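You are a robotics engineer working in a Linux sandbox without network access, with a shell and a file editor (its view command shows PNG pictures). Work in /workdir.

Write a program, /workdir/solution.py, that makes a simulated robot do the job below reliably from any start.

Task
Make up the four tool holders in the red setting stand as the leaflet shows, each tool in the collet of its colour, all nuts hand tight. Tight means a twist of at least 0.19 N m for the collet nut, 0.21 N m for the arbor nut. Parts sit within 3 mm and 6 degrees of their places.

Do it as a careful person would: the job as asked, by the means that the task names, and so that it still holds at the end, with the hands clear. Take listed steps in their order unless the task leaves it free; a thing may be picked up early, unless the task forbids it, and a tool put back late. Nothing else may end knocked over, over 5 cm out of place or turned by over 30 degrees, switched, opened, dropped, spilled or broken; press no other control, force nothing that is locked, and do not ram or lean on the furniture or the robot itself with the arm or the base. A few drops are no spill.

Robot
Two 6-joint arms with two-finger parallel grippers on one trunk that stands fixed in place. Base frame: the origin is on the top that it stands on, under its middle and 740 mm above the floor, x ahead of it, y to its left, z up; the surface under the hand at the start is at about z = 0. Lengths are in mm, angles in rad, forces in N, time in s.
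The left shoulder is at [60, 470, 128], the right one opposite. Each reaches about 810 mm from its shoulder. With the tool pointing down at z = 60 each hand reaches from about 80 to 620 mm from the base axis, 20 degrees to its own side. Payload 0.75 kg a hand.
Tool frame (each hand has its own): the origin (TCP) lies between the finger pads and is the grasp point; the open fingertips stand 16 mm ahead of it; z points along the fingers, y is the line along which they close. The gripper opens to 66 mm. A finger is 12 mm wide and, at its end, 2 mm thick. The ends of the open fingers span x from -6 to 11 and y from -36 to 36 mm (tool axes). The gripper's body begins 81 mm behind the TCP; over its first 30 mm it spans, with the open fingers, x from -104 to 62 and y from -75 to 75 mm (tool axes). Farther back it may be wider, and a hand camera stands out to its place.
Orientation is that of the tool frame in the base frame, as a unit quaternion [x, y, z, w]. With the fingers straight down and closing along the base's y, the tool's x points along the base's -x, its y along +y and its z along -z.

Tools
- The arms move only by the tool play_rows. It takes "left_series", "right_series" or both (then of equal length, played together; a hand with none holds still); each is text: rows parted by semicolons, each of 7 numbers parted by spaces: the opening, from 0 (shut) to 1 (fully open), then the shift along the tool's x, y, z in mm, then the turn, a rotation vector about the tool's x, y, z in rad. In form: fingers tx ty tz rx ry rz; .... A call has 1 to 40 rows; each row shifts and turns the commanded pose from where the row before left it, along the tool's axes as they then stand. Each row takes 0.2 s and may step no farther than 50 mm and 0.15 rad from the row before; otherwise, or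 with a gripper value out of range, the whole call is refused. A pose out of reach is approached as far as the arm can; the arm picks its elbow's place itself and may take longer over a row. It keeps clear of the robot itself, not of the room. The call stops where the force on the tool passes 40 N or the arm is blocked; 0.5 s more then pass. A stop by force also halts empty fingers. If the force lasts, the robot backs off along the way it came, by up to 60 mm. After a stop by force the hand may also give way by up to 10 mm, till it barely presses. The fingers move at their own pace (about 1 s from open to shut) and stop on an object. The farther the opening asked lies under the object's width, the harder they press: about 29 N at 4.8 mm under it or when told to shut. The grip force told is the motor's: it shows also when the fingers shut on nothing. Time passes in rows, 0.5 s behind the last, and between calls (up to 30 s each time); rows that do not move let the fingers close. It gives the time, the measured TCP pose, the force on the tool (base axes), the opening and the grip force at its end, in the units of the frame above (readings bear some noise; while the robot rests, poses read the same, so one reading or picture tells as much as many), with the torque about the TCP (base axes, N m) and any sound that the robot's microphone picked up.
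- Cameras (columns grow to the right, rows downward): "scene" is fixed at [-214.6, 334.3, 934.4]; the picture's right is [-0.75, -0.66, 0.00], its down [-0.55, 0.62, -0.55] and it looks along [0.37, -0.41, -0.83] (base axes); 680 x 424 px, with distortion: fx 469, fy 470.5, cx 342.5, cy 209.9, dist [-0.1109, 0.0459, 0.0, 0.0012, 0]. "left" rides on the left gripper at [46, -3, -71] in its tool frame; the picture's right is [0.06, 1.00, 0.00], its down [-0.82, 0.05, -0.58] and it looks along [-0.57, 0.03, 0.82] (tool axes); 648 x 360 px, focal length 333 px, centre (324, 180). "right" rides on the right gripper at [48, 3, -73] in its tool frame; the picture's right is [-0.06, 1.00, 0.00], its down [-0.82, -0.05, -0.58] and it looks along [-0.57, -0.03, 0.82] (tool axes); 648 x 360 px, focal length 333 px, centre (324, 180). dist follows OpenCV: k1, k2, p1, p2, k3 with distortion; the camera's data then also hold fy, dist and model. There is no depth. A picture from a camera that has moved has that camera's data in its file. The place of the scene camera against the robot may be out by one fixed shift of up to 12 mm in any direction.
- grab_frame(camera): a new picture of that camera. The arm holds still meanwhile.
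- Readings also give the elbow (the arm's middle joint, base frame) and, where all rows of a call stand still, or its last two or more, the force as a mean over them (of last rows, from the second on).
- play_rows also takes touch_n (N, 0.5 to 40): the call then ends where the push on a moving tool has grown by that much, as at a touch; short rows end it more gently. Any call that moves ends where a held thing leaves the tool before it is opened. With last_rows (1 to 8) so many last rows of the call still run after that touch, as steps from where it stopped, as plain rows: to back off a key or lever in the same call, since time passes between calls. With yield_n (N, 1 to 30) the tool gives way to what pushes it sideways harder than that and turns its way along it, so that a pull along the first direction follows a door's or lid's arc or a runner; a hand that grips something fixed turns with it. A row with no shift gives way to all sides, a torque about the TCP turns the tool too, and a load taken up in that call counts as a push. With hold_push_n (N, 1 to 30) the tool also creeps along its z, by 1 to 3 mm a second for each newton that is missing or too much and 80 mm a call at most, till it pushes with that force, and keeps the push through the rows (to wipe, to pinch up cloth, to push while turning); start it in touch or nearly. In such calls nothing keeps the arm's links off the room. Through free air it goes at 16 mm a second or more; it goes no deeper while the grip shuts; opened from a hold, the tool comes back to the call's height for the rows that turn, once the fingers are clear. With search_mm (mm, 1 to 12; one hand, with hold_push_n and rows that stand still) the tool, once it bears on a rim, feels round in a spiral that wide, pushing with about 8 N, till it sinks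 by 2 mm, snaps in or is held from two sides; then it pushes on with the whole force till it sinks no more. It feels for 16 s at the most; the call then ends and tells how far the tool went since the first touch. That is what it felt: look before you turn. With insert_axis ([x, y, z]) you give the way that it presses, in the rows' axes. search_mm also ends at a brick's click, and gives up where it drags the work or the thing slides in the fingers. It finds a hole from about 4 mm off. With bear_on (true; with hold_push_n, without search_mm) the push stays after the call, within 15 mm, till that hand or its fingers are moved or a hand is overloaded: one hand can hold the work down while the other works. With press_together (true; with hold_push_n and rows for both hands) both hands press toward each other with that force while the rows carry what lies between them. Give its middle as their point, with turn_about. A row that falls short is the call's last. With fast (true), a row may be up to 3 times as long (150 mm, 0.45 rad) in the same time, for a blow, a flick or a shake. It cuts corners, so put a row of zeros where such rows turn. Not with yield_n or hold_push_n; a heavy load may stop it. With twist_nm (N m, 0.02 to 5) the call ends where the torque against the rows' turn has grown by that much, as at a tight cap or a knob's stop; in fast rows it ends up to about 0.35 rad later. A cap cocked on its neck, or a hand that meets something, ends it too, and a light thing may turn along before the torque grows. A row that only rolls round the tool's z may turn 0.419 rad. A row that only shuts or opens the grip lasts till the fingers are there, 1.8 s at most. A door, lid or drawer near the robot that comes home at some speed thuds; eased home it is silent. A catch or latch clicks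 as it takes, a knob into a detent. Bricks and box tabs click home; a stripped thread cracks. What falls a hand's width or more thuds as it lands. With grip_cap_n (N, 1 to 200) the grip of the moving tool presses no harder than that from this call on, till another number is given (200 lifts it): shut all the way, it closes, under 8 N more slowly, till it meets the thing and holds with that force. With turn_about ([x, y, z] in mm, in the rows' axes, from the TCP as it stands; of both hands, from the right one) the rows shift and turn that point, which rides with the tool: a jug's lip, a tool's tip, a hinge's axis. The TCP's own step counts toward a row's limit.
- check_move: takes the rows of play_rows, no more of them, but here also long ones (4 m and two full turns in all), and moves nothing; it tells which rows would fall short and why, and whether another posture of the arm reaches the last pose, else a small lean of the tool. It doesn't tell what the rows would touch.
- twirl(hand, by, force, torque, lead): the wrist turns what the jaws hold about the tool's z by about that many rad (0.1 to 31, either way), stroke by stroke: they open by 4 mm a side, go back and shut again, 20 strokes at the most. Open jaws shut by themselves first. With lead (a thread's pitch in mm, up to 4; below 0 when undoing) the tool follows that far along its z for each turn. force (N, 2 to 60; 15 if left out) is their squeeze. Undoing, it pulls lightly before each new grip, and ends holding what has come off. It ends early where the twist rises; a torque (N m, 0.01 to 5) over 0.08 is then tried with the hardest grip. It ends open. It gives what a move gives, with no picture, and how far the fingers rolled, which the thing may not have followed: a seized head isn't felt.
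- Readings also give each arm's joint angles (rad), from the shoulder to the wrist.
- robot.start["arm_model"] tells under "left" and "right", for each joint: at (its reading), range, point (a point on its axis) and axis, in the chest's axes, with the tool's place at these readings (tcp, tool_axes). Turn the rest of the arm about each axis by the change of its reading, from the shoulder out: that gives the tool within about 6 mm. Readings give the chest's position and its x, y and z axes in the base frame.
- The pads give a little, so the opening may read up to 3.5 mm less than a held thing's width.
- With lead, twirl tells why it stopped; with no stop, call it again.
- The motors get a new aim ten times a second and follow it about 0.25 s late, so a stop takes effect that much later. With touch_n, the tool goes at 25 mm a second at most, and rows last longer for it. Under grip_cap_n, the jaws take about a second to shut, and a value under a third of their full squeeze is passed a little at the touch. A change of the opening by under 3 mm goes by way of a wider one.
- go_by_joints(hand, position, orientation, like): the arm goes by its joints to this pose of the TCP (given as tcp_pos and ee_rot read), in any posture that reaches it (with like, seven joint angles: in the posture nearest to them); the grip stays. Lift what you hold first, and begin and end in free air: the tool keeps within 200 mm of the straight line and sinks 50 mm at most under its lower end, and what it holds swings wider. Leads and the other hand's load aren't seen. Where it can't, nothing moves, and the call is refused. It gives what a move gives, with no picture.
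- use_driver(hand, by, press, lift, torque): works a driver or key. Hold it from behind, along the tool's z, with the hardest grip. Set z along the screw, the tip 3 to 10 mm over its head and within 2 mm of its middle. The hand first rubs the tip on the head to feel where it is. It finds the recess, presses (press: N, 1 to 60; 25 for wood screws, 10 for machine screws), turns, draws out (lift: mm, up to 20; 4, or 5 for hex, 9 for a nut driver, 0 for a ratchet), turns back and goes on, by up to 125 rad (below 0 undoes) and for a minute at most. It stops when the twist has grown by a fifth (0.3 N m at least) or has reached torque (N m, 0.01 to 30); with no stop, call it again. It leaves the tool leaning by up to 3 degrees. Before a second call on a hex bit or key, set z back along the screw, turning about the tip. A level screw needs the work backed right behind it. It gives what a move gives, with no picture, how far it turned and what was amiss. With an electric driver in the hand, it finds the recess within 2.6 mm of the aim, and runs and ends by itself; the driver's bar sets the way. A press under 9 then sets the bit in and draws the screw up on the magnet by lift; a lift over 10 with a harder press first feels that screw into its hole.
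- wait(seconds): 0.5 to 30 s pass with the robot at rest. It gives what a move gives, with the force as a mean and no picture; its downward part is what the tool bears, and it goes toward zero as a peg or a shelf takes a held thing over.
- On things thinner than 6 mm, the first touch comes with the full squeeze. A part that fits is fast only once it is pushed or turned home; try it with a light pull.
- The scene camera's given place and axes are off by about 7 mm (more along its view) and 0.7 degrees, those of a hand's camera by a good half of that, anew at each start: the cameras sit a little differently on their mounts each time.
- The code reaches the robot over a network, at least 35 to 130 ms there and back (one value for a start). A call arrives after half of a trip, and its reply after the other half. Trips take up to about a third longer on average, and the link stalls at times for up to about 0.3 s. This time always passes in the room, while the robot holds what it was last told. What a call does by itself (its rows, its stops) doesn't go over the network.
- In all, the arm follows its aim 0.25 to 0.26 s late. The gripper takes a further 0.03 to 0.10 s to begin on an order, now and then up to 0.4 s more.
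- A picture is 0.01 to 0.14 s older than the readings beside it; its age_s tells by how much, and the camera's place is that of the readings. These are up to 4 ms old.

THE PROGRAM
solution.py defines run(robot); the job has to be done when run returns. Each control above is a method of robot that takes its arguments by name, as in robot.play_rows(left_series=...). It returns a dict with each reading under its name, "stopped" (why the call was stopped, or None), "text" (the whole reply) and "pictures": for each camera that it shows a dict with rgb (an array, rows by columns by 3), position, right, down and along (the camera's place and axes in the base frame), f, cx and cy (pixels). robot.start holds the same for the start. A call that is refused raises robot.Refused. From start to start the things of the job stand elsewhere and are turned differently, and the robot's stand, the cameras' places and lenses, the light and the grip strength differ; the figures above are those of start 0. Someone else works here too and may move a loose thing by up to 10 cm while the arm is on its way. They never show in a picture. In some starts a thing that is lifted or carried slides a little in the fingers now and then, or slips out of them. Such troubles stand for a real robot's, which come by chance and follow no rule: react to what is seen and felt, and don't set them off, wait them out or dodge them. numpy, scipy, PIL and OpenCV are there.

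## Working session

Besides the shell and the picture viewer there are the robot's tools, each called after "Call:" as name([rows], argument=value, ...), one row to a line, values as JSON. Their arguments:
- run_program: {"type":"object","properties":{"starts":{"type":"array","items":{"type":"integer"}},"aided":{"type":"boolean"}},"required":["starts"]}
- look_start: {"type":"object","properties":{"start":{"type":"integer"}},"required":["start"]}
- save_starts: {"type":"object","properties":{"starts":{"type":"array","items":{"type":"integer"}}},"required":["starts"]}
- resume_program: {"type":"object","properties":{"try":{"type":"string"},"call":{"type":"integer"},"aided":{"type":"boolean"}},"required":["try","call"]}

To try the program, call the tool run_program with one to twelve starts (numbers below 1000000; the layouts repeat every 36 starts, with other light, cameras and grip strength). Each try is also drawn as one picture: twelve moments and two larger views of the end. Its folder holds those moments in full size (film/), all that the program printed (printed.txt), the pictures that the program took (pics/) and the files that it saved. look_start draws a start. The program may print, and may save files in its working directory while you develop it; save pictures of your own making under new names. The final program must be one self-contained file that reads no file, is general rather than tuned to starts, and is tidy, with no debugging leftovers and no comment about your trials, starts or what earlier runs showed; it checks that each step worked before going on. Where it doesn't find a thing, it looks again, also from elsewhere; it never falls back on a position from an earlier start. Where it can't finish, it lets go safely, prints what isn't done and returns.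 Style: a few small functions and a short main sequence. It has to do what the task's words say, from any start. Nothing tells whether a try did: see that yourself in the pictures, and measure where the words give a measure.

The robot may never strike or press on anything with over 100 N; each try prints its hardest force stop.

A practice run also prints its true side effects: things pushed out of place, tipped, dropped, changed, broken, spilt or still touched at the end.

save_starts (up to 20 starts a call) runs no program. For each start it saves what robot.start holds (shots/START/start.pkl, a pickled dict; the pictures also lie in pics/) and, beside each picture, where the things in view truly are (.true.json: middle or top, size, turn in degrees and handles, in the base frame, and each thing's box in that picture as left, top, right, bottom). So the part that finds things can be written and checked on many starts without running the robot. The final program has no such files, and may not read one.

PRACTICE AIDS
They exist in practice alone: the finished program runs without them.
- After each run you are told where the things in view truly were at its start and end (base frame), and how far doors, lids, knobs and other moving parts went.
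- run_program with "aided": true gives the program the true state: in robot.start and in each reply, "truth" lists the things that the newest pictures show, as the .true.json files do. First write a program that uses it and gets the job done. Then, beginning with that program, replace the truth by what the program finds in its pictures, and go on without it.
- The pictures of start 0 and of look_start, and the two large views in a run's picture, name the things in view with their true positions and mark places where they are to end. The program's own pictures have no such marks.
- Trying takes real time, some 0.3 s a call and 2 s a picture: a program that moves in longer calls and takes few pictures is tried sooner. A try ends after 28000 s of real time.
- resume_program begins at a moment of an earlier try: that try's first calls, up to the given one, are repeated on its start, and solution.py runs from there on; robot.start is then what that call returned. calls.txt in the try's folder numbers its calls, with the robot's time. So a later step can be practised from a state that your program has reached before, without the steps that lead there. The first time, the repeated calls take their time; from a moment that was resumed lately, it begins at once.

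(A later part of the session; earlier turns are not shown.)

```bash
cd /workdir; cat src/f_*.py src/g_*.py
```

```text
# ---------------------------------------------------------------- the work cell

PARKED = np.array([0.0, -0.55, 1.45, 0.0, 1.75, 0.0])
TRUNK = disc(0, 0, 55, 900)


class Cell:
    """What is known of the table: the fixtures, the parts and the room that is not known to be free."""

    def __init__(self, robot):
        self.arms = [Arm(robot, "left"), Arm(robot, "right")]
        self.stations = {arm: view_stations(arm) for arm in self.arms}
        self.stand, self.board, self.sightings = None, None, []
        self.pots = [Thing("pot", POT, None) for _ in range(4)]
        self.rack_pots, self.sockets, self.slabs, self.things = [], [], [], []
        self.surveyed, self.last_seen = False, {}

    def set_stand(self, pose):
        self.stand = pose
        for number, pot in enumerate(self.pots):
            pot.pose = None if pose is None else pose @ shift([0, (1.5 - number) * POT_PITCH, 0])

    def around(self, without=()):
        """All solids whose place is known."""
        solids = self.pots + self.rack_pots + self.sockets + self.things
        return [thing for thing in solids if thing.pose is not None and thing not in without]

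    def column(self, point, without=()):
        """The upright solids that stand over or under a point."""
        return [thing for thing in self.around(without) if thing.axis[Z] > 0.95 and length((place(thing.pose) - point)[:2]) < 12]

    def berths(self, name):
        """Places at which a part may stand in or on something."""
        others = self.sockets if name in CUTTERS else self.rack_pots if name in HOLDERS else []
        return ([place(pot.pose) + (SEATED[name] + KEY_HEIGHT * (name in HOLDERS)) * UP for pot in self.pots]
                + [place(other.pose) + RACK_POT.top * (name in HOLDERS) * UP for other in others])

    def missing(self, name):
        return KINDS[name].count - sum(thing.name == name for thing in self.things)

    def on_board(self, points):
        if self.board is None:
            return np.zeros(len(points), bool)
        return (np.abs(carried(inverse(self.board), points)[:, :2]) < BOARD_SIZE / 2).all(1)

    def support(self, point):
        return BOARD_TOP * self.on_board(point[None])[0]

    def forget(self, thing, point):
        """Notes that a part is no longer where it was, but likely near a point."""
        self.things.remove(thing)
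        self.last_seen[thing.name] = point

    def unseen(self):
        """Points on top of the room that something unknown may take up."""
        points = grid(span(-100, 800, 4), span(-800, 800, 4), [170])
        if self.surveyed:
            points[:, Z] = max([40] + [kind.solid.top + 10 for kind in KINDS.values() if self.missing(kind.name)])
        else:
            points[points[:, X] > 450, Z] = 290
        return points

    def heights(self, without=(), cautious=False, floor=-np.inf):
        points = [TRUNK, *self.slabs] + [disc(*place(arm.base)[:2], 105, 90) for arm in self.arms] + ([self.unseen()] if cautious else [])
        return Heights(np.vstack(points + [thing.skin() for thing in self.around(without)]), floor)

    def parked(self, arm):
        return np.abs(arm.joints - PARKED)[:3].max() < 0.25

    def park(self, arm):
        if not self.parked(arm):
            travel(arm, self.heights(cautious=True), np.r_[PARKED[:5], np.clip(arm.joints[5], -1.5, 1.5)])

    def move(self, arm, joints, pace=1.0):
        """Takes an arm to the joints, once the other one is parked."""
        self.park(self.arms[arm is self.arms[0]])
        travel(arm, self.heights(cautious=True), joints, pace)

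    def look_from(self, arm, joints):
        self.move(arm, joints)
        return arm.look()


def view_stations(arm):
    """A spread of joints at which the arm's camera looks down on the table."""
    rng = np.random.default_rng(1)
    count = 30000
    eye = rng.uniform([0, -150, 240], [560, 750, 480], (count, 3)) * [1, arm.sign, 1]
    along = unit(np.c_[rng.normal(0, 0.5, (count, 2)), -np.ones(count)])
    joints = arm.solve(pointing(eye, along) @ spin(Z, rng.uniform(-np.pi, np.pi, count)) @ inverse(arm.mount))
    return joints[(np.abs(joints[:, 3]) < 1.3) & (np.abs(joints[:, 0]) < 1.7)][:2500]


def coverage(arm, joints, points, border=25):
    """For each of the joints, which points the camera would show, and from how far."""
    seen = carried(inverse(arm.tool_at(joints) @ arm.mount), points)
    free = cv2.erode(arm.lens.between_fingers(arm.mount, arm.gap).astype(np.uint8), np.ones((border, border), np.uint8))
    return lookup(free, arm.lens.project(seen)) > 0, length(seen)


def free_stations(cell, arm):
    stations = cell.stations[arm]
    return stations[arm_clearance(arm, cell.heights(cautious=True), stations, OPEN) >= 25]


def effort(arm, joints):
    """Rough time that the arm needs to get to the joints."""
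    return (np.abs(joints - arm.joints) * [2, 1.5, 1.5, 1.4, 1.4, 1.4]).max(-1)


def viewpoints(cell, arm, thing, elevation):
    """Joints from which an arm's camera shows a thing well, near to some elevation, and the cost of each."""
    reach, rise, bearing, roll = grid([130, 170, 230], np.radians([30, 45, 60, 80]), circle(16), circle(8)).T
    toward = -np.c_[np.cos(rise) * np.cos(bearing), np.cos(rise) * np.sin(bearing), np.sin(rise)]
    cameras = pointing(thing.centre - (reach + thing.solid.bound)[:, None] * toward, toward) @ spin(Z, roll) @ spin(X, -0.3)
    joints = arm.solve(cameras @ inverse(arm.mount), 0.05)
    cost = reach / 40 + 4 * np.abs(rise - elevation) + 3 * np.abs(toward @ thing.axis) * (abs(thing.axis[Z]) < 0.7) + np.abs(joints[:, 3])
    reached = np.isfinite(cost)
    joints, cost, points = joints[reached], cost[reached], thing.skin()[::len(thing.solid.skin) // 40]
    if len(joints):
        heights = cell.heights([thing, *cell.column(place(thing.pose))])
        hidden = np.array([heights.hides(eye, points + 3 * UP) for eye in place(cameras[reached])])
        cost += 12 * np.mean(hidden | ~coverage(arm, joints, points)[0], axis=1) + arm.shunned(joints)
        cost += np.where(arm_clearance(arm, cell.heights(cautious=True), joints, OPEN) < 25, np.inf, 0)
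    return joints[np.isfinite(cost)], cost[np.isfinite(cost)]


def look_at(cell, arms, thing, elevation, earlier=()):
    """A good view of a thing by the best placed of some arms, from another side than the earlier views."""
    options = []
    for arm in arms:
        joints, cost = viewpoints(cell, arm, thing, elevation)
        bearings = unit(place(arm.tool_at(joints) @ arm.mount) - thing.centre)
        cost += 1.5 * length(joints - arm.joints) + sum(20 * np.maximum(bearings @ unit(view.eye - thing.centre) - 0.6, 0) for view in earlier)
        options += [(cost.min(), arm, joints[cost.argmin()])] if len(cost) else []
    if not options:
        raise Trouble("no camera can get to the %s" % thing.name)
    _, arm, joints = min(options, key=lambda option: option[0])
    arm.opening = OPEN
    return cell.look_from(arm, joints)


# ---------------------------------------------------------------- calibration on the stand

def guess_stand(view):
    """The pose of the stand that best explains the red in a view, and how well it does (0 to 1)."""
    red = view.mask("red")
    solid = np.minimum.reduce([cv2.blur(view.plan(red * view.free, height), (19, 19)) for height in (35, 55, 80)])
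    options = grid(span(150, 450, 4), span(-350, 350, 4), np.radians(span(-24, 24, 3)))
    pots = options[:, None, :2] + POT_PITCH * np.arange(-1.5, 2)[:, None] * np.c_[-np.sin(options[:, 2]), np.cos(options[:, 2])][:, None]
    values = solid[plan_cells(pots)]
    score = (values.mean(1) + values.min(1)) / 2
    x, y, yaw = options[score.argmax()]
    return shift([x, y, 0]) @ spin(Z, yaw), score.max()


def aligned_to_red(view, stand, pots, most=70):
    """The stand's pose, swung about the camera till its outline covers the red in the picture."""
    expected = np.zeros((HEIGHT + 2 * most, WIDTH + 2 * most), np.float32)
    for pot in pots:
        cv2.fillConvexPoly(expected, cv2.convexHull((view.project(pot.skin()[::7]) + most).astype(np.int32)), 1)
    match = cv2.matchTemplate(expected, (2 * view.mask("red") - 1) * view.free, cv2.TM_CCORR)
    down, right = (most - np.array(np.unravel_index(match.argmax(), match.shape))) / view.arm.lens.focal
    return view.pose @ spin(Y, right) @ spin(X, -down) @ inverse(view.pose) @ stand


def sight_stand(cell, view, guess):
    """Measures the stand from the camera and, if that worked, corrects the calibration with it."""
    pots = [pot.at(guess @ inverse(cell.stand) @ pot.pose) for pot in cell.pots]
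    start = aligned_to_red(view, guess, pots)
    pots = [pot.at(start @ inverse(guess) @ pot.pose) for pot in pots]
    pose, information, share = fit_edges([view], pots, [], start, doubt_of(0.08, 25), (14, 9, 6, 4, 2.5, 2))
    if share < 0.45:
        return False
    cell.sightings.append((view.arm, view.reading, inverse(view.pose) @ pose, np.linalg.inv(information + 1e-4 * np.eye(6))))
    adjust_calibration(cell)
    return True


def adjust_calibration(cell):
    """Fits both arms' errors and the stand's place to all sightings."""
    usual = np.tile(np.r_[[0.035] * 6, [0.007] * 3, [6.0] * 3, [1.0] * 3], 2)
    groups = []
    for arm in cell.arms:
        own = [sighting[1:] for sighting in cell.sightings if sighting[0] is arm]
        if own:
            readings, seen, doubts = map(np.array, zip(*own))
            ahead = arm.tool_at(readings + arm.offsets) @ arm.mount @ seen
            nudges = [to_twist(inverse(ahead) @ arm.tool_at(readings + arm.offsets + nudge) @ arm.mount @ seen) for nudge in 0.0007 * np.eye(6)]
            doubts = doubts + np.einsum("kni,knj->nij", nudges, nudges) + doubt_of(0.0005, 0.15)
            groups.append((arm, readings, inverse(seen), np.linalg.inv(np.linalg.cholesky(doubts))))

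    def misfit(values):
        for number, arm in enumerate(cell.arms):
            arm.set_errors(values[15 * number:15 * number + 15])
        cell.set_stand(shift([*values[30:32], 0]) @ spin(Z, values[32]))
        misses = [values[:30] / usual]
        for arm, readings, unseen, whiten in groups:
            twists = to_twist(unseen @ inverse(arm.tool_at(readings + arm.offsets) @ arm.mount) @ cell.stand)
            miss = np.einsum("nij,nj->ni", whiten, twists)
            misses.append((miss / (1 + (miss ** 2).sum(1, keepdims=True) / 50) ** 0.35).ravel())
        return np.concatenate(misses)

    start = np.r_[cell.arms[0].errors, cell.arms[1].errors, place(cell.stand)[:2], np.arctan2(cell.stand[1, 0], cell.stand[0, 0])]
    misfit(least_squares(misfit, start, x_scale=np.r_[usual, 20, 20, 0.05], max_nfev=40, ftol=1e-5).x)


def first_sight(cell, arm):
    """Finds the stand with an arm that is not calibrated yet."""
    stations, guess, known = free_stations(cell, arm), cell.stand, cell.stand
    for _ in range(10):
        if guess is None:
            wanted = grid([230, 300, 370], span(-330, 330, 30), [50])
        else:
            wanted = carried(guess, grid([-50, 50], span(-180, 180, 30), [15, 85]))
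        shown, distance = coverage(arm, stations, wanted)
        steep = place(arm.tool_at(stations) @ arm.mount)[:, 2:] / distance
        best = np.argmax((shown * steep).mean(1) - distance.mean(1) / 1000 - effort(arm, stations) / 100)
        view = cell.look_from(arm, stations[best])
        stations = stations[length(stations - stations[best]) > 0.6]
        arm.lens.balance([view])
        guess, score = guess_stand(view)
        cell.set_stand(guess if known is None else known)
        if score > 0.45 and sight_stand(cell, view, guess):
            return view
        cell.set_stand(known)
        guess = guess if score > 0.3 and known is None else known
    raise Trouble("the %s camera does not find the stand" % arm.side)


def calibrate(cell, arm, count=9):
    """Looks at the stand from postures that differ as much as possible. Returns the views."""
    views = [first_sight(cell, arm)]
    stations, tried = free_stations(cell, arm), [arm.joints]
    while len(views) < count:
        if len(tried) > 2 * count:
            raise Trouble("the %s arm cannot be calibrated" % arm.side)
        shown, distance = coverage(arm, stations, np.vstack([pot.skin()[::300] for pot in cell.pots]))
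        novelty = np.min([length((stations - joints) * [2, 1.5, 1.5, 1, 1.2, 0.5]) for joints in tried], axis=0)
        worth = np.minimum(novelty, 0.5 * len(views) + 0.3) * np.minimum(shown.mean(1), 0.8) ** 2 / distance.mean(1)
        tried.append(stations[np.argmax(worth / (1 + effort(arm, stations) / 15))])
        view = cell.look_from(arm, tried[-1])
        if sight_stand(cell, view, cell.stand):
            views.append(view)
    arm.lens.balance(views)
    return views


# ---------------------------------------------------------------- survey

TABLE_MIDDLE, TABLE_REACH = np.array([340, -40]), np.array([380, 780])
TABLE_POINTS = grid(span(0, 700, 35), span(-780, 660, 35), [20])


def well_seen(arm, joints, points, farthest=520):
    """For each of the joints, which points the camera shows from near enough and from above."""
    shown, distance = coverage(arm, joints, points, 41)
    height = place(arm.tool_at(joints) @ arm.mount)[:, 2:] - points[:, Z]
    return shown & (distance < farthest) & (height > 0.62 * distance)


def sweep(cell, arm, points, worth, least, farthest=520):
    """Yields views of the points, the most rewarding first, while any promises more than the least worth."""
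    arm.opening, stations = OPEN, free_stations(cell, arm)[:700]
    seen = well_seen(arm, stations, points, farthest)
    while True:
        heights, gains = cell.heights(), seen @ worth / (1 + effort(arm, stations) / 12)
        best = np.argsort(-gains)[:25]
        clear = [seen[k] & ~heights.hides(place(arm.tool_at(stations[k]) @ arm.mount), points) for k in best]
        choice = np.argmax([gains[k] * (c @ worth) / (seen[k] @ worth + 1e-9) for k, c in zip(best, clear)])
        if clear[choice] @ worth < least:
            return
        worth[clear[choice]] *= 0.15
        seen[best[choice]] = False
        yield cell.look_from(arm, stations[best[choice]])


# ---------------------------------------------------------------- finding the fixtures

BOARD_TOP = 24.0
BOARD_SIZE = np.array([260.0, 244.0])
TOOL_HOLES = np.array([[108.0, y, 8] for y in (-72, 0, 72)])
LEAFLET_LEAN, LEAFLET_WIDTH, LEAFLET_HEIGHT = np.radians(30), 420.0, 268.0


def slab(pose, low, high, top):
    return carried(pose, grid(span(low[X], high[X], 3), span(low[Y], high[Y], 3), [top]))


def printed_points(views):
    """Places of the small features that several views share beyond the stand."""
    sift, features, points = cv2.SIFT_create(600), [], [np.zeros((0, 3))]
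    for view in views:
        beyond = view.on_level(np.dstack(np.indices((HEIGHT, WIDTH))[::-1]), 0)[..., X] > 420
        keys, looks = sift.detectAndCompute(cv2.cvtColor(view.rgb, cv2.COLOR_RGB2GRAY), (beyond & view.free).astype(np.uint8))
        if len(keys) < 20:
            continue
        rays, looks = view.rays(np.array([key.pt for key in keys])), unit(looks)
        for eye, other_rays, other_looks in features:
            alike = looks @ other_looks.T
            match = alike.argmax(1)
            mutual = (alike.argmax(0)[match] == np.arange(len(match))) & (alike.max(1) > 0.85)
            own, other = rays[mutual], other_rays[match[mutual]]
            normal = np.cross(own, other)
            reach = (np.cross(eye - view.eye, other) * normal).sum(1) / (length(normal) ** 2 + 1e-12)
            meet = (np.abs(unit(normal) @ (eye - view.eye)) < 2) & (length(normal) > 0.15) & (reach > 50)
            points.append((view.eye + reach[:, None] * own)[meet])
        features.append((view.eye, rays, looks))
    return np.vstack(points)


def find_leaflet(views):
    """Points on top of the leaflet and its prop, or None."""
    points = printed_points(views)
    points = points[(np.abs(points - [580, 0, 145]) < [220, 650, 130]).all(1)]
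    on_sheet, best = points[:0], None
    for yaw in np.radians(span(-30, 30, 0.5)):
        turned = carried(spin(Z, -yaw), points)
        foot = turned[:, X] - np.tan(LEAFLET_LEAN) * turned[:, Z]
        line = np.convolve(np.bincount(np.clip(foot, 0, 999).astype(int), minlength=9), np.ones(5), "same").argmax()
        if np.sum(np.abs(foot - line) < 3) > len(on_sheet):
            on_sheet, best = turned[np.abs(foot - line) < 3], spin(Z, yaw) @ shift([line, 0, 0])
    if len(on_sheet) < 40:
        return None
    across = np.sort(on_sheet[:, Y])
    first = np.argmax(np.searchsorted(across, across + LEAFLET_WIDTH - 20) - np.arange(len(across)))
    across = across[(across >= across[first]) & (across < across[first] + LEAFLET_WIDTH - 20)]
    cover = grid(span(-4, 230, 3), span(across[-2] - LEAFLET_WIDTH + 5, across[1] + LEAFLET_WIDTH - 5, 3), [0])
    cover[:, Z] = np.clip((cover[:, X] + 4) / np.tan(LEAFLET_LEAN), 6, LEAFLET_HEIGHT)
    return carried(best, cover)


def consensus(views, images, height):
    """The mean of the views' images on a level, steep and near views counting most, and the weight behind it."""
    rows, columns = np.ogrid[:PLAN_SHAPE[0], :PLAN_SHAPE[1]]
    total, weights = 0, 1e-6
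    for view, image in zip(views, images):
        below, drop = (view.eye[:2] - PLAN_CORNER) / PLAN_CELL, (view.eye[Z] - height) / PLAN_CELL
        weight = (drop ** 2 / ((rows - below[X]) ** 2 + (columns - below[Y]) ** 2 + drop ** 2)).astype(np.float32) ** 3
        total = total + view.plan(image * view.free, height) * weight
        weights = weights + view.plan(view.free, height) * weight
    return (total / weights).astype(np.float32), weights


def find_board(views):
    """The pose of the wooden board, or None."""
    wood, weight = consensus(views, (view.mask("wood") for view in views), BOARD_TOP)
    gain = ((wood - 0.35) * (weight > 0.02)).astype(np.float32)
    best, best_score = None, 0.2 * BOARD_SIZE.prod() / PLAN_CELL ** 2
    for yaw in np.radians(span(-44, 44, 1)):
        outline = carried(spin(Z, yaw), np.array([[-1, -1, 0], [1, -1, 0], [1, 1, 0], [-1, 1, 0]]) * np.r_[BOARD_SIZE / 2, 0])
        shape = cv2.fillConvexPoly(np.zeros((181, 181), np.float32), np.round(outline[:, [Y, X]] / PLAN_CELL + 90).astype(np.int32), 1)
        score = cv2.filter2D(gain, -1, shape, borderType=cv2.BORDER_CONSTANT) * BOARD_SIZE.prod() / PLAN_CELL ** 2 / shape.sum()
        if score.max() > best_score:
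            best, best_score = shift(plan_points(score == score.max(), 0)[0]) @ spin(Z, yaw), score.max()
    return best


def find_rack(views):
    """The pose of the rack of white pots, or None."""
    bright, weight = consensus(views, (np.minimum(view.hsv(view.rgb)[..., 2], 1.15) * view.mask("white") for view in views), RACK_POT.top)
    radius = np.hypot(*np.ogrid[-20:21, -20:21]) * PLAN_CELL
    bands = [((radius > low) & (radius < high)).astype(np.float32) for low, high in ((10, 15), (19, 25), (29, 35))]
    inner, rim, outer = (cv2.filter2D(bright, -1, band / band.sum()) for band in bands)
    rims = (rim - np.maximum(inner, outer)) * (weight > 0.05)
    places = plan_points((rims > 0.1) & (rims == cv2.dilate(rims, np.ones((3, 3)))), 0)
    corners = grid([0, RACK_PITCH], [0, RACK_PITCH], [0])
    poses = (shift(places)[:, None] @ spin(Z, circle(240))).reshape(-1, 4, 4)
    scores = np.sort(rims[plan_cells(carried(poses, corners))], 1)[:, 1:].mean(1)
    return poses[scores.argmax()] @ shift([RACK_PITCH / 2, RACK_PITCH / 2, 0]) if np.any(scores > 0.12) else None
```

```bash
cd /workdir; cat src/h_*.py src/i_*.py
```

```text
# ---------------------------------------------------------------- finding the parts

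def features(view, kind):
    """For each pixel: the direction of the edges near it (as a doubled angle) and how much it looks like the kind's mark."""
    image = np.sqrt(cv2.GaussianBlur(view.rgb, (0, 0), 0.7) / view.arm.lens.grey).astype(np.float32)
    dx, dy = cv2.Sobel(image, -1, 1, 0, scale=1 / 8), cv2.Sobel(image, -1, 0, 1, scale=1 / 8)
    energy = (dx * dx + dy * dy).sum(2) + 0.03 ** 2
    stack = np.dstack([(dx * dx - dy * dy).sum(2) / energy, 2 * (dx * dy).sum(2) / energy, view.mask(kind.mark)])
    return cv2.GaussianBlur(stack.astype(np.float32), (0, 0), 1.2) * view.free[..., None]


def rough_match(view, image, kind, points, axes):
    """How well a view's features fit parts with their marks at the points and with these axes."""
    toward = unit(view.eye - points)
    aspect = np.round(np.arccos(np.clip((toward * axes).sum(1), -1, 1)) / np.pi * (len(kind.signs) - 1)).astype(int)
    side = unit(np.cross(axes, toward))
    frames = (np.stack([np.cross(side, axes), side, axes], 1) @ view.pose[:3, :3]).astype(np.float32)
    origins = ((points - view.eye) @ view.pose[:3, :3])[:, None].astype(np.float32)
    seen = np.concatenate([kind.edge_points[aspect], kind.face_points[aspect]], 1) @ frames + origins
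    flat = seen[..., :2] / np.maximum(seen[..., 2:], 5)
    values = sample(image, flat * view.arm.lens.focal + view.arm.lens.centre.astype(np.float32))
    tangents = kind.tangents[aspect] @ frames
    count = tangents.shape[1]
    u, v = np.moveaxis(tangents[..., :2] - flat[:, :count] * tangents[..., 2:], -1, 0)
    edges = (((v * v - u * u) * values[:, :count, 0] - 2 * u * v * values[:, :count, 1]) / (u * u + v * v + 0.01)).mean(1)
    return edges + 0.4 * (values[:, count:, 2] * kind.signs[aspect]).sum(1)


def attitudes(kind, any_way):
    """Ways in which a part may rest: the axes for one slope, with the height of the mark over the support."""
    usual = [0] if kind.name in HOLDERS else [90]
    for slope in np.radians(span(-90, 90, 15 if kind.name in HOLDERS else 30) if any_way else usual):
        headings = circle(int(44.5 * np.cos(slope)) + 1)
        axes = np.c_[np.cos(slope) * np.cos(headings), np.cos(slope) * np.sin(headings), np.sin(slope) + 0 * headings]
        yield axes, np.max((kind.solid.start - [0, kind.mark_height]) @ [np.cos(slope), -np.sin(slope)])


def view_worth(view, heights, points):
    """How good a view is for each point: near, from above and unhidden."""
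    offset = view.eye - points
    worth = np.minimum(offset[:, Z] / length(offset), 0.85) ** 2 / np.maximum(length(offset), 150) * (offset[:, Z] > 0.4 * length(offset))
    worth *= view.shows(view.project(points[:, None] + 14 * grid([-1, 1], [-1, 1], [0]))).all(1)
    worth[worth > 0] *= ~heights.hides(view.eye, points[worth > 0] + 12 * UP)
    return worth


def likely_points(cell, views, marks, height, spreading, near):
    """Points at a height over the table or the board near which the views show a mark; near a point also over low plates."""
    points = []
    for support in (0, BOARD_TOP) if near is None else (0, POT.bottom, BOARD_TOP):
        mark, weight = consensus(views, marks, height + support)
        likely = cv2.dilate(mark * (weight > 0.01), np.ones((2 * int(spreading / PLAN_CELL) + 1,) * 2)) > 0.3
        likely[1::2], likely[:, 1::2] = False, False
        level = plan_points(likely, height + support)
        points.append(level[cell.on_board(level) == (support > 0)] if near is None else level[length((level - near)[:, :2]) < 50])
    return np.vstack(points)


def scored(views, images, kind, heights, points, axes):
    """For each point of a kind's mark a row: how well the best of the axes fits, the point and that axis."""
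    points = points[(heights.top(points) < points[:, Z]) & (np.abs(points[:, :2] - TABLE_MIDDLE) < TABLE_REACH).all(1)]
    worth = np.array([view_worth(view, heights, points) for view in views])
    worth *= worth >= np.sort(worth, axis=0)[-min(4, len(views))]
    scores = np.zeros((len(points), len(axes)))
    for view, image, own in zip(views, images, worth / (worth.sum(0) + 1e-3)):
        shown = np.flatnonzero(own)
        for part in np.array_split(shown, len(shown) * len(axes) // 4000 + 1) if len(shown) else []:
            score = rough_match(view, image, kind, np.repeat(points[part], len(axes), 0), np.tile(axes, (len(part), 1)))
            scores[part] += own[part, None] * score.reshape(len(part), -1)
    return np.c_[scores.max(1), points, axes[scores.argmax(1)]]


def guesses(cell, views, kind, heights, near):
    """Yields poses that may be those of a kind's parts, the likeliest first; near a point they may rest in any way."""
    images, options = [features(view, kind) for view in views], []
    for axes, height in attitudes(kind, near is not None):
        spreading = 0.7 * kind.solid.radius * (abs(axes[0, Z]) > 0.6)
        points = likely_points(cell, views, [image[..., 2] for image in images], height, spreading, near)
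        options.append(scored(views, images, kind, heights, points, axes))
    for berth in cell.berths(kind.name):
        points = berth + grid(span(-6, 6, 2), span(-6, 6, 2), [kind.mark_height])
        options.append(scored(views, images, kind, heights, points, UP[None]))
    options = np.vstack(options)
    while np.any(options[:, 0] > 0.1):
        _, point, axis = np.split(options[options[:, 0].argmax()], [1, 4])
        yield pointing(point, axis) @ shift(-kind.mark_height * UP)
        options = options[(length(options[:, 1:4] - point) > 15) | (options[:, 4:] @ axis < 0.9)]


def colour_fit(views, thing, others):
    """How well the views show the thing's materials where they should be (0 to 1)."""
    fits, materials = [np.zeros(0)], [np.zeros(0)]
    for view in views:
        pixels = view.project(thing.skin()[::len(thing.solid.skin) // 700 + 1])
        pixels = pixels[view.shows(pixels)]
        _, which, _, material = first_hits([thing] + others, view.eye, view.rays(pixels))
        telling = (which == 0) & (material > NAMES.index("steel"))
        if telling.any():
            fits.append(likeness(view.hsv(sample(view.rgb, pixels[telling][None]))[0], material[telling]))
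            materials.append(material[telling])
    fits, materials = np.concatenate(fits), np.concatenate(materials)
    share = 85 if thing.name in CUTTERS else 45
    return min([np.percentile(fits[materials == material], share) for material in np.unique(materials)], default=0.5)


def fitted(views, thing, others, doubt, windows):
    """The thing moved onto its edges, and how well it then matches the views (0 to 1)."""
    middle = thing.pose @ shift(thing.solid.middle * UP)
    pose, _, share = fit_edges(views, [thing], others, middle, doubt, windows)
    thing = thing.at(pose @ shift(-thing.solid.middle * UP))
    return thing, share * min(1.0, colour_fit(views, thing, others) / 0.7)


def resting_doubt(thing):
    """How far off a first guess at a resting thing may be."""
    if abs(thing.axis[Z]) > 0.995:
        return doubt_of(0.05 if thing.name in CUTTERS else 0.01, [4, 4, 1])
    return doubt_of([0.1, 0.1, 0.01], [3, 4, 4])


def best_views(views, heights, thing, count=3):
    worth = np.array([view_worth(view, heights, thing.centre[None])[0] for view in views])
    return [views[k] for k in np.argsort(-worth)[:count] if worth[k] > 0]


def candidates(cell, views, kind, near=None):
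    """What may be parts of a kind in the views, apart from the known things: pairs of thing and match."""
    heights, taken, found = cell.heights(), cell.around(), []
    for pose in guesses(cell, views, kind, heights, near):
        thing = Thing(kind.name, kind.solid, pose)
        if not overlap(thing, taken):
            found.append(fitted(best_views(views, heights, thing), thing, taken, resting_doubt(thing), (5, 3.5, 2.5, 2)))
            taken += [found[-1][0]] if found[-1][1] > 0.5 and near is None else []
        if len(found) > (9 if kind.name in HOLDERS or near is not None else kind.count + 2):
            break
    return sorted(found, key=lambda entry: -entry[1])


def recognise(cell, views, names, near=None):
    """Adds the missing parts of these kinds that the views show to the known things."""
    found = [entry for name in names if cell.missing(name) for entry in candidates(cell, views, KINDS[name], near)]
    for thing, match in sorted(found, key=lambda entry: -entry[1]):
        if match > 0.33 and cell.missing(thing.name) and not overlap(thing, cell.around()):
            cell.things.append(thing)
            dbg("found", thing.name, "%.2f" % match, thing.centre, thing.axis)


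def survey(cell, views):
    """Looks over the table and notes the fixtures and the parts on it."""
    heights = cell.heights()
    worth = (heights.top(TABLE_POINTS) < TABLE_POINTS[:, Z]).astype(float)
    for view in views:
        view.update()
        worth[well_seen(view.arm, (view.reading + view.arm.offsets)[None], TABLE_POINTS)[0] & ~heights.hides(view.eye, TABLE_POINTS)] *= 0.15
    for arm in cell.arms[::-1]:
        views += sweep(cell, arm, TABLE_POINTS, worth, 14)
    note_fixtures(cell, views)
    recognise(cell, views, KINDS)


def note_fixtures(cell, views):
    leaflet, cell.board, rack = find_leaflet(views), find_board(views), find_rack(views)
    if leaflet is None or cell.board is None:
        raise Trouble("the leaflet or the board is not to be seen")
    cell.slabs = [leaflet, slab(cell.board, -BOARD_SIZE / 2, BOARD_SIZE / 2, BOARD_TOP), slab(cell.stand, (-54, -180), (39, 180), POT.bottom)]
    cell.sockets = [Thing("socket", SOCKET, cell.board @ shift(point)) for point in TOOL_HOLES]
    if rack is not None:
        cell.slabs.append(slab(rack, (-81, -81), (81, 81), RACK_POT.bottom))
        cell.rack_pots = [Thing("rack", RACK_POT, rack @ shift(point * RACK_PITCH)) for point in grid([-0.5, 0.5], [-0.5, 0.5], [0])]
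    cell.surveyed = True


def follow_up(cell, views, name, least, tried):
    """Takes a closer look at what resembles a missing part in the views, unless it was tried before."""
    for thing, match in candidates(cell, views, KINDS[name])[:4]:
        mark = place(thing.pose) + KINDS[name].mark_height * thing.axis
        if cell.missing(name) and match >= least and all(length((mark - point)[:2]) > 30 for point in tried):
            dbg("follow up", name, "%.2f" % match, mark)
            tried.append(mark)
            close = [look_at(cell, cell.arms, thing, 0.8)]
            recognise(cell, close + [look_at(cell, cell.arms, thing, 1.0, close)], [name], mark)


def search(cell, name, earlier=()):
    """Finds the missing parts of a kind: by earlier views, around the place where one was last, then all over the table."""
    tried, last = [], cell.last_seen.get(name, place(cell.stand))
    if earlier:
        follow_up(cell, earlier, name, 0, tried)
    for radius in (130, 280, 1500):
        points, views = TABLE_POINTS[length((TABLE_POINTS - last)[:, :2]) < radius], []
        worth = (cell.heights().top(points) < points[:, Z] + 10).astype(float)
        for arm in sorted(cell.arms, key=lambda arm: length(place(arm.base) - last)):
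            for view in sweep(cell, arm, points, worth, 0.08 * len(points) ** 0.7, 400) if cell.missing(name) else ():
                views.append(view)
                follow_up(cell, [view], name, 0.25, tried)
                if not cell.missing(name):
                    return
        if views and cell.missing(name):
            follow_up(cell, views, name, 0, tried)
    if cell.missing(name):
        raise Trouble("the %s is not to be found" % name)


# ---------------------------------------------------------------- planning a move

class Grip:
    """A way to hold a part: at a height of its axis, with the tool tilted from that axis and drawn back by some depth."""

    def __init__(self, height, width, tilt, depth, cost):
        self.height, self.width, self.tilt, self.cost = height, width, tilt, cost
        self.in_hand = shift([1.5, 0, depth]) @ spin(Y, np.pi + tilt) @ shift(-height * UP)


def grips(height, width, tilts, depths=(0,), cost=0.0):
    """Grips with the tool tilted either way; those with the camera beneath the hand see less and cost more."""
    return [Grip(height, width, np.radians(side * tilt), depth, cost + min(tilt, 90) / 30 + depth / 4 + 3 * (30 < side * tilt < 90))
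            for tilt in tilts for side in ((1, -1) if tilt else (1,)) for depth in depths]


SLIGHT, STEEP, ACROSS = (0, 12, 24), (40, 50, 60, 70, 80, 90), (60, 75, 90, 105, 120, 135)
HOLDER_GRIPS = (grips(10, 45, STEEP, (0, 8)) + grips(10, 45, (105, 120, 135), (0, 8))
                + grips(-16, 28, ACROSS, (0, 8), 4) + grips(-34, 23, ACROSS, (0, 8), 8))
COLLET_GRIPS = grips(31, 25, SLIGHT + (36, 48)) + grips(26, 25, (45, 60, 75), (8,), 2)
GRIPS = {
    "chuck": grips(41, 32, SLIGHT) + HOLDER_GRIPS + grips(36, 32, ACROSS, (0, 8), 4),
    "arbor": grips(39, 35, SLIGHT) + HOLDER_GRIPS + grips(48, 16, ACROSS, (0, 8), 8),
    "yellow collet": COLLET_GRIPS, "blue collet": COLLET_GRIPS, "green collet": COLLET_GRIPS,
    "drill": grips(74, 8, SLIGHT + (36, 48, 60)) + grips(62, 8, (75, 90), (13.5,)),
    "reamer": grips(76, 10, SLIGHT + (36, 48, 60)) + grips(62, 10, (75, 90), (12.5,)),
    "end mill": grips(68, 12, SLIGHT + (36, 48, 60)) + grips(62, 12, (75, 90), (12,)),
    "collet nut": grips(20, 42, SLIGHT),
    "spacer": grips(19, 30, SLIGHT),
    "brush": grips(19, 55, SLIGHT),
    "washer": grips(18.5, 36, SLIGHT),
    "arbor nut": grips(19, 30, SLIGHT),
}


class Place:
    """A pose at which a part is taken or let go, with what it goes into or onto there and the room around."""

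    def __init__(self, cell, thing, pose, least_rise):
        there = thing.at(pose)
        self.pose, self.name, self.foot = pose, thing.name, there.foot
        self.column = cell.column(place(pose), [thing]) if pose[Z, Z] > 0.95 else []
        self.mouth = max([other.top() - there.underside() for other in self.column], default=0.0)
        self.rise = max(least_rise, self.mouth + 12 + KEY_HEIGHT * (thing.name in HOLDERS))
        self.heights = cell.heights([thing, *self.column], floor=1 + cell.support(there.centre))


class Stance:
    """How an arm stands to take or give a part: the tool there and above, the opening, and a cost for the risk."""

    def __init__(self, arm, grip, tool, hover, opening, cost):
        self.arm, self.grip, self.tool, self.hover, self.opening, self.cost = arm, grip, tool, hover, opening, cost

    def move_by(self, motion):
        self.tool, self.hover = motion @ self.tool, motion @ self.hover

    def raised(self, height):
        """The tool on its way down from above, when it is still so high."""
        share = min(1.0, height / (self.hover[Z, 3] - self.tool[Z, 3]))
        return self.tool @ from_twist(share * to_twist(inverse(self.tool) @ self.hover))


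def hovers(arm, tools, where):
    """Tool poses above the given ones and their joints. Where the arm's reach ends, they lean a little about the part's foot."""
    poses = shift(where.rise * UP) @ tools
    joints = arm.solve(poses, 0.07)
    across = np.cross(unit((where.foot - place(arm.base)) * [1, 1, 0]), UP)
    for lean in (0.1, 0.2) if where.name not in CUTTERS else ():
        short = np.isnan(joints[:, 0])
        poses[short] = from_twist(np.r_[lean * across, where.foot + where.rise * UP]) @ shift(-where.foot) @ tools[short]
        joints[short] = arm.solve(poses[short], 0.07)
    return poses, joints


def stance(arm, grip, where, in_hand=None, prefer=lambda joints: 0.1 * np.abs(joints[:, 5])):
    """The best way round a part's axis to hold it at a place, or None."""
    tools = where.pose @ spin(Z, circle(48)) @ inverse(grip.in_hand if in_hand is None else in_hand)
    joints = arm.solve(tools, 0.1)
    reached = ~np.isnan(joints[:, 0]) & (np.abs(tools[:, Z, Y]) < 0.45) & (tools[:, Z, Z] < 0.1)
    if not reached.any():
        return None
    tools, joints = tools[reached], joints[reached]
    above, above_joints = hovers(arm, tools, where)
    cost = grip.cost + 6 * np.abs(tools[:, Z, Y]) + 0.3 * np.abs(joints[:, 3]) + prefer(joints) + 10 * length(above[:, :3, Z] - tools[:, :3, Z])
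    cost += WEIGHTS.get(where.name, 0.5) * np.maximum(length((place(tools) - place(arm.base))[:, :2]) - 540, 0) / 90
    cost += arm.shunned(joints) + arm.shunned(np.nan_to_num(above_joints))
    cost += np.where(np.abs(above_joints - joints).max(1) < 0.8, 0, 99)
    cost += np.interp(where.heights.clearance(body_points(arm, joints)), [0, 2.5, 5, 10, 15, 25], [99, 9, 4, 1.5, 0.5, 0])
    openings = np.minimum(grip.width + np.array([16, 7]), OPEN)
    kept = [where.heights.clearance(carried(tools, finger_points(opening))) for opening in openings]
    costs = cost + np.interp(kept, [-2.5, 0, 2.5, 5, 10], [99, 7, 3, 1, 0]) + [[0], [1.5]]
    wide, best = np.unravel_index(costs.argmin(), costs.shape)
    return Stance(arm, grip, tools[best], above[best], openings[wide], costs.min()) if costs.min() < 99 else None


def stances(where, ways):
    """The stances at a place for ways of holding, these being pairs of arm and grip."""
    return {way: found for way in ways if (found := stance(*way, where))}


def cheapest(first, second):
    """The cost and the way of holding that serve two places best."""
    return min([(first[way].cost + second[way].cost, way) for way in first if way in second], key=lambda entry: entry[0], default=(np.inf, None))


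def table_spots(cell, thing, count):
    """Roomy spots on the table that lie well apart, those between the arms first."""
    spots = grid(span(120, 420, 10), span(-560, 560, 10), [0])
    heights = cell.heights([thing])
    room = cv2.distanceTransform((heights.layers[..., 0] < 1).astype(np.uint8), cv2.DIST_L2, 3)[heights.cells(spots)] * heights.CELL
    needed = 70 if thing.name in HOLDERS + CUTTERS else thing.solid.radius + 22
    farthest = np.max([length(spots - place(arm.base)) for arm in cell.arms], axis=0)
    worth, chosen = np.where(room > 0.7 * needed, 6 * np.minimum(room, needed + 10) - farthest, -np.inf), []
    while len(chosen) < count and np.isfinite(worth.max()):
        chosen.append(spots[worth.argmax()])
        worth[length(spots - chosen[-1]) < needed] = -np.inf
    return chosen


def resting_poses(cell, thing):
    """Poses in which a part can wait for another grip or for the other arm."""
    if thing.name in CUTTERS:
        collets = [other for other in cell.things if other.fitted and other.name in COLLETS and other.solid.start[0, 0] > thing.solid.radius]
        return [other.pose for other in collets if not any(part.name in CUTTERS for part in cell.column(other.centre))]
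    if thing.name not in HOLDERS:
        return [shift(spot) for spot in table_spots(cell, thing, 5)]
    poses = [pot.pose @ shift(LET_GO[thing.name] * UP) for pot in cell.pots if cell.column(pot.centre) == [pot]]
    for spot in table_spots(cell, thing, 4):
        lying = shift(spot + 22 * UP) @ spin(Z, circle(8)) @ spin(Y, np.pi / 2) @ shift(-thing.solid.middle * UP)
        poses += list(lying)
    return poses


def plan_move(cell, thing, pot):
    """The next move of a part toward its pot: the cost of the whole way, the stance to take it, and where it goes."""
    ways = [(arm, grip) for arm in cell.arms for grip in GRIPS[thing.name]]
    goal = Place(cell, thing, pot.pose @ shift(LET_GO[thing.name] * UP), 25)
    takes = stances(Place(cell, thing, thing.pose, 55), ways)
    gives = stances(goal, [way for way in ways if fit_for_pot(thing, way[1])])
    cost, way = cheapest(takes, gives)
    best = cost, takes.get(way), goal
    if cost > 12:
        likely = [way for found in (takes, gives) for arm in cell.arms
                  for way in sorted([way for way in found if way[0] is arm], key=lambda way: found[way].cost)[:5]]
        for pose in resting_poses(cell, thing):
            rest = Place(cell, thing, pose, 45)
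            if rest.column or rest.heights.clearance(thing.at(pose).skin()[None] + 2 * UP)[0] >= 10:
                there = stances(rest, dict.fromkeys(likely))
                cost, way = cheapest(takes, {way: there[way] for way in there if fit_for_pot(thing, way[1]) or not rest.column})
                cost += cheapest(there, gives)[0] + 3
                best = min(best, (cost, takes.get(way), rest), key=lambda plan: plan[0])
    return best


def fit_for_pot(thing, grip):
    """Whether a grip leaves free the end of the part that goes in first."""
    return grip.height > 0 and (grip.tilt == 0 or thing.name not in NUTS)
```

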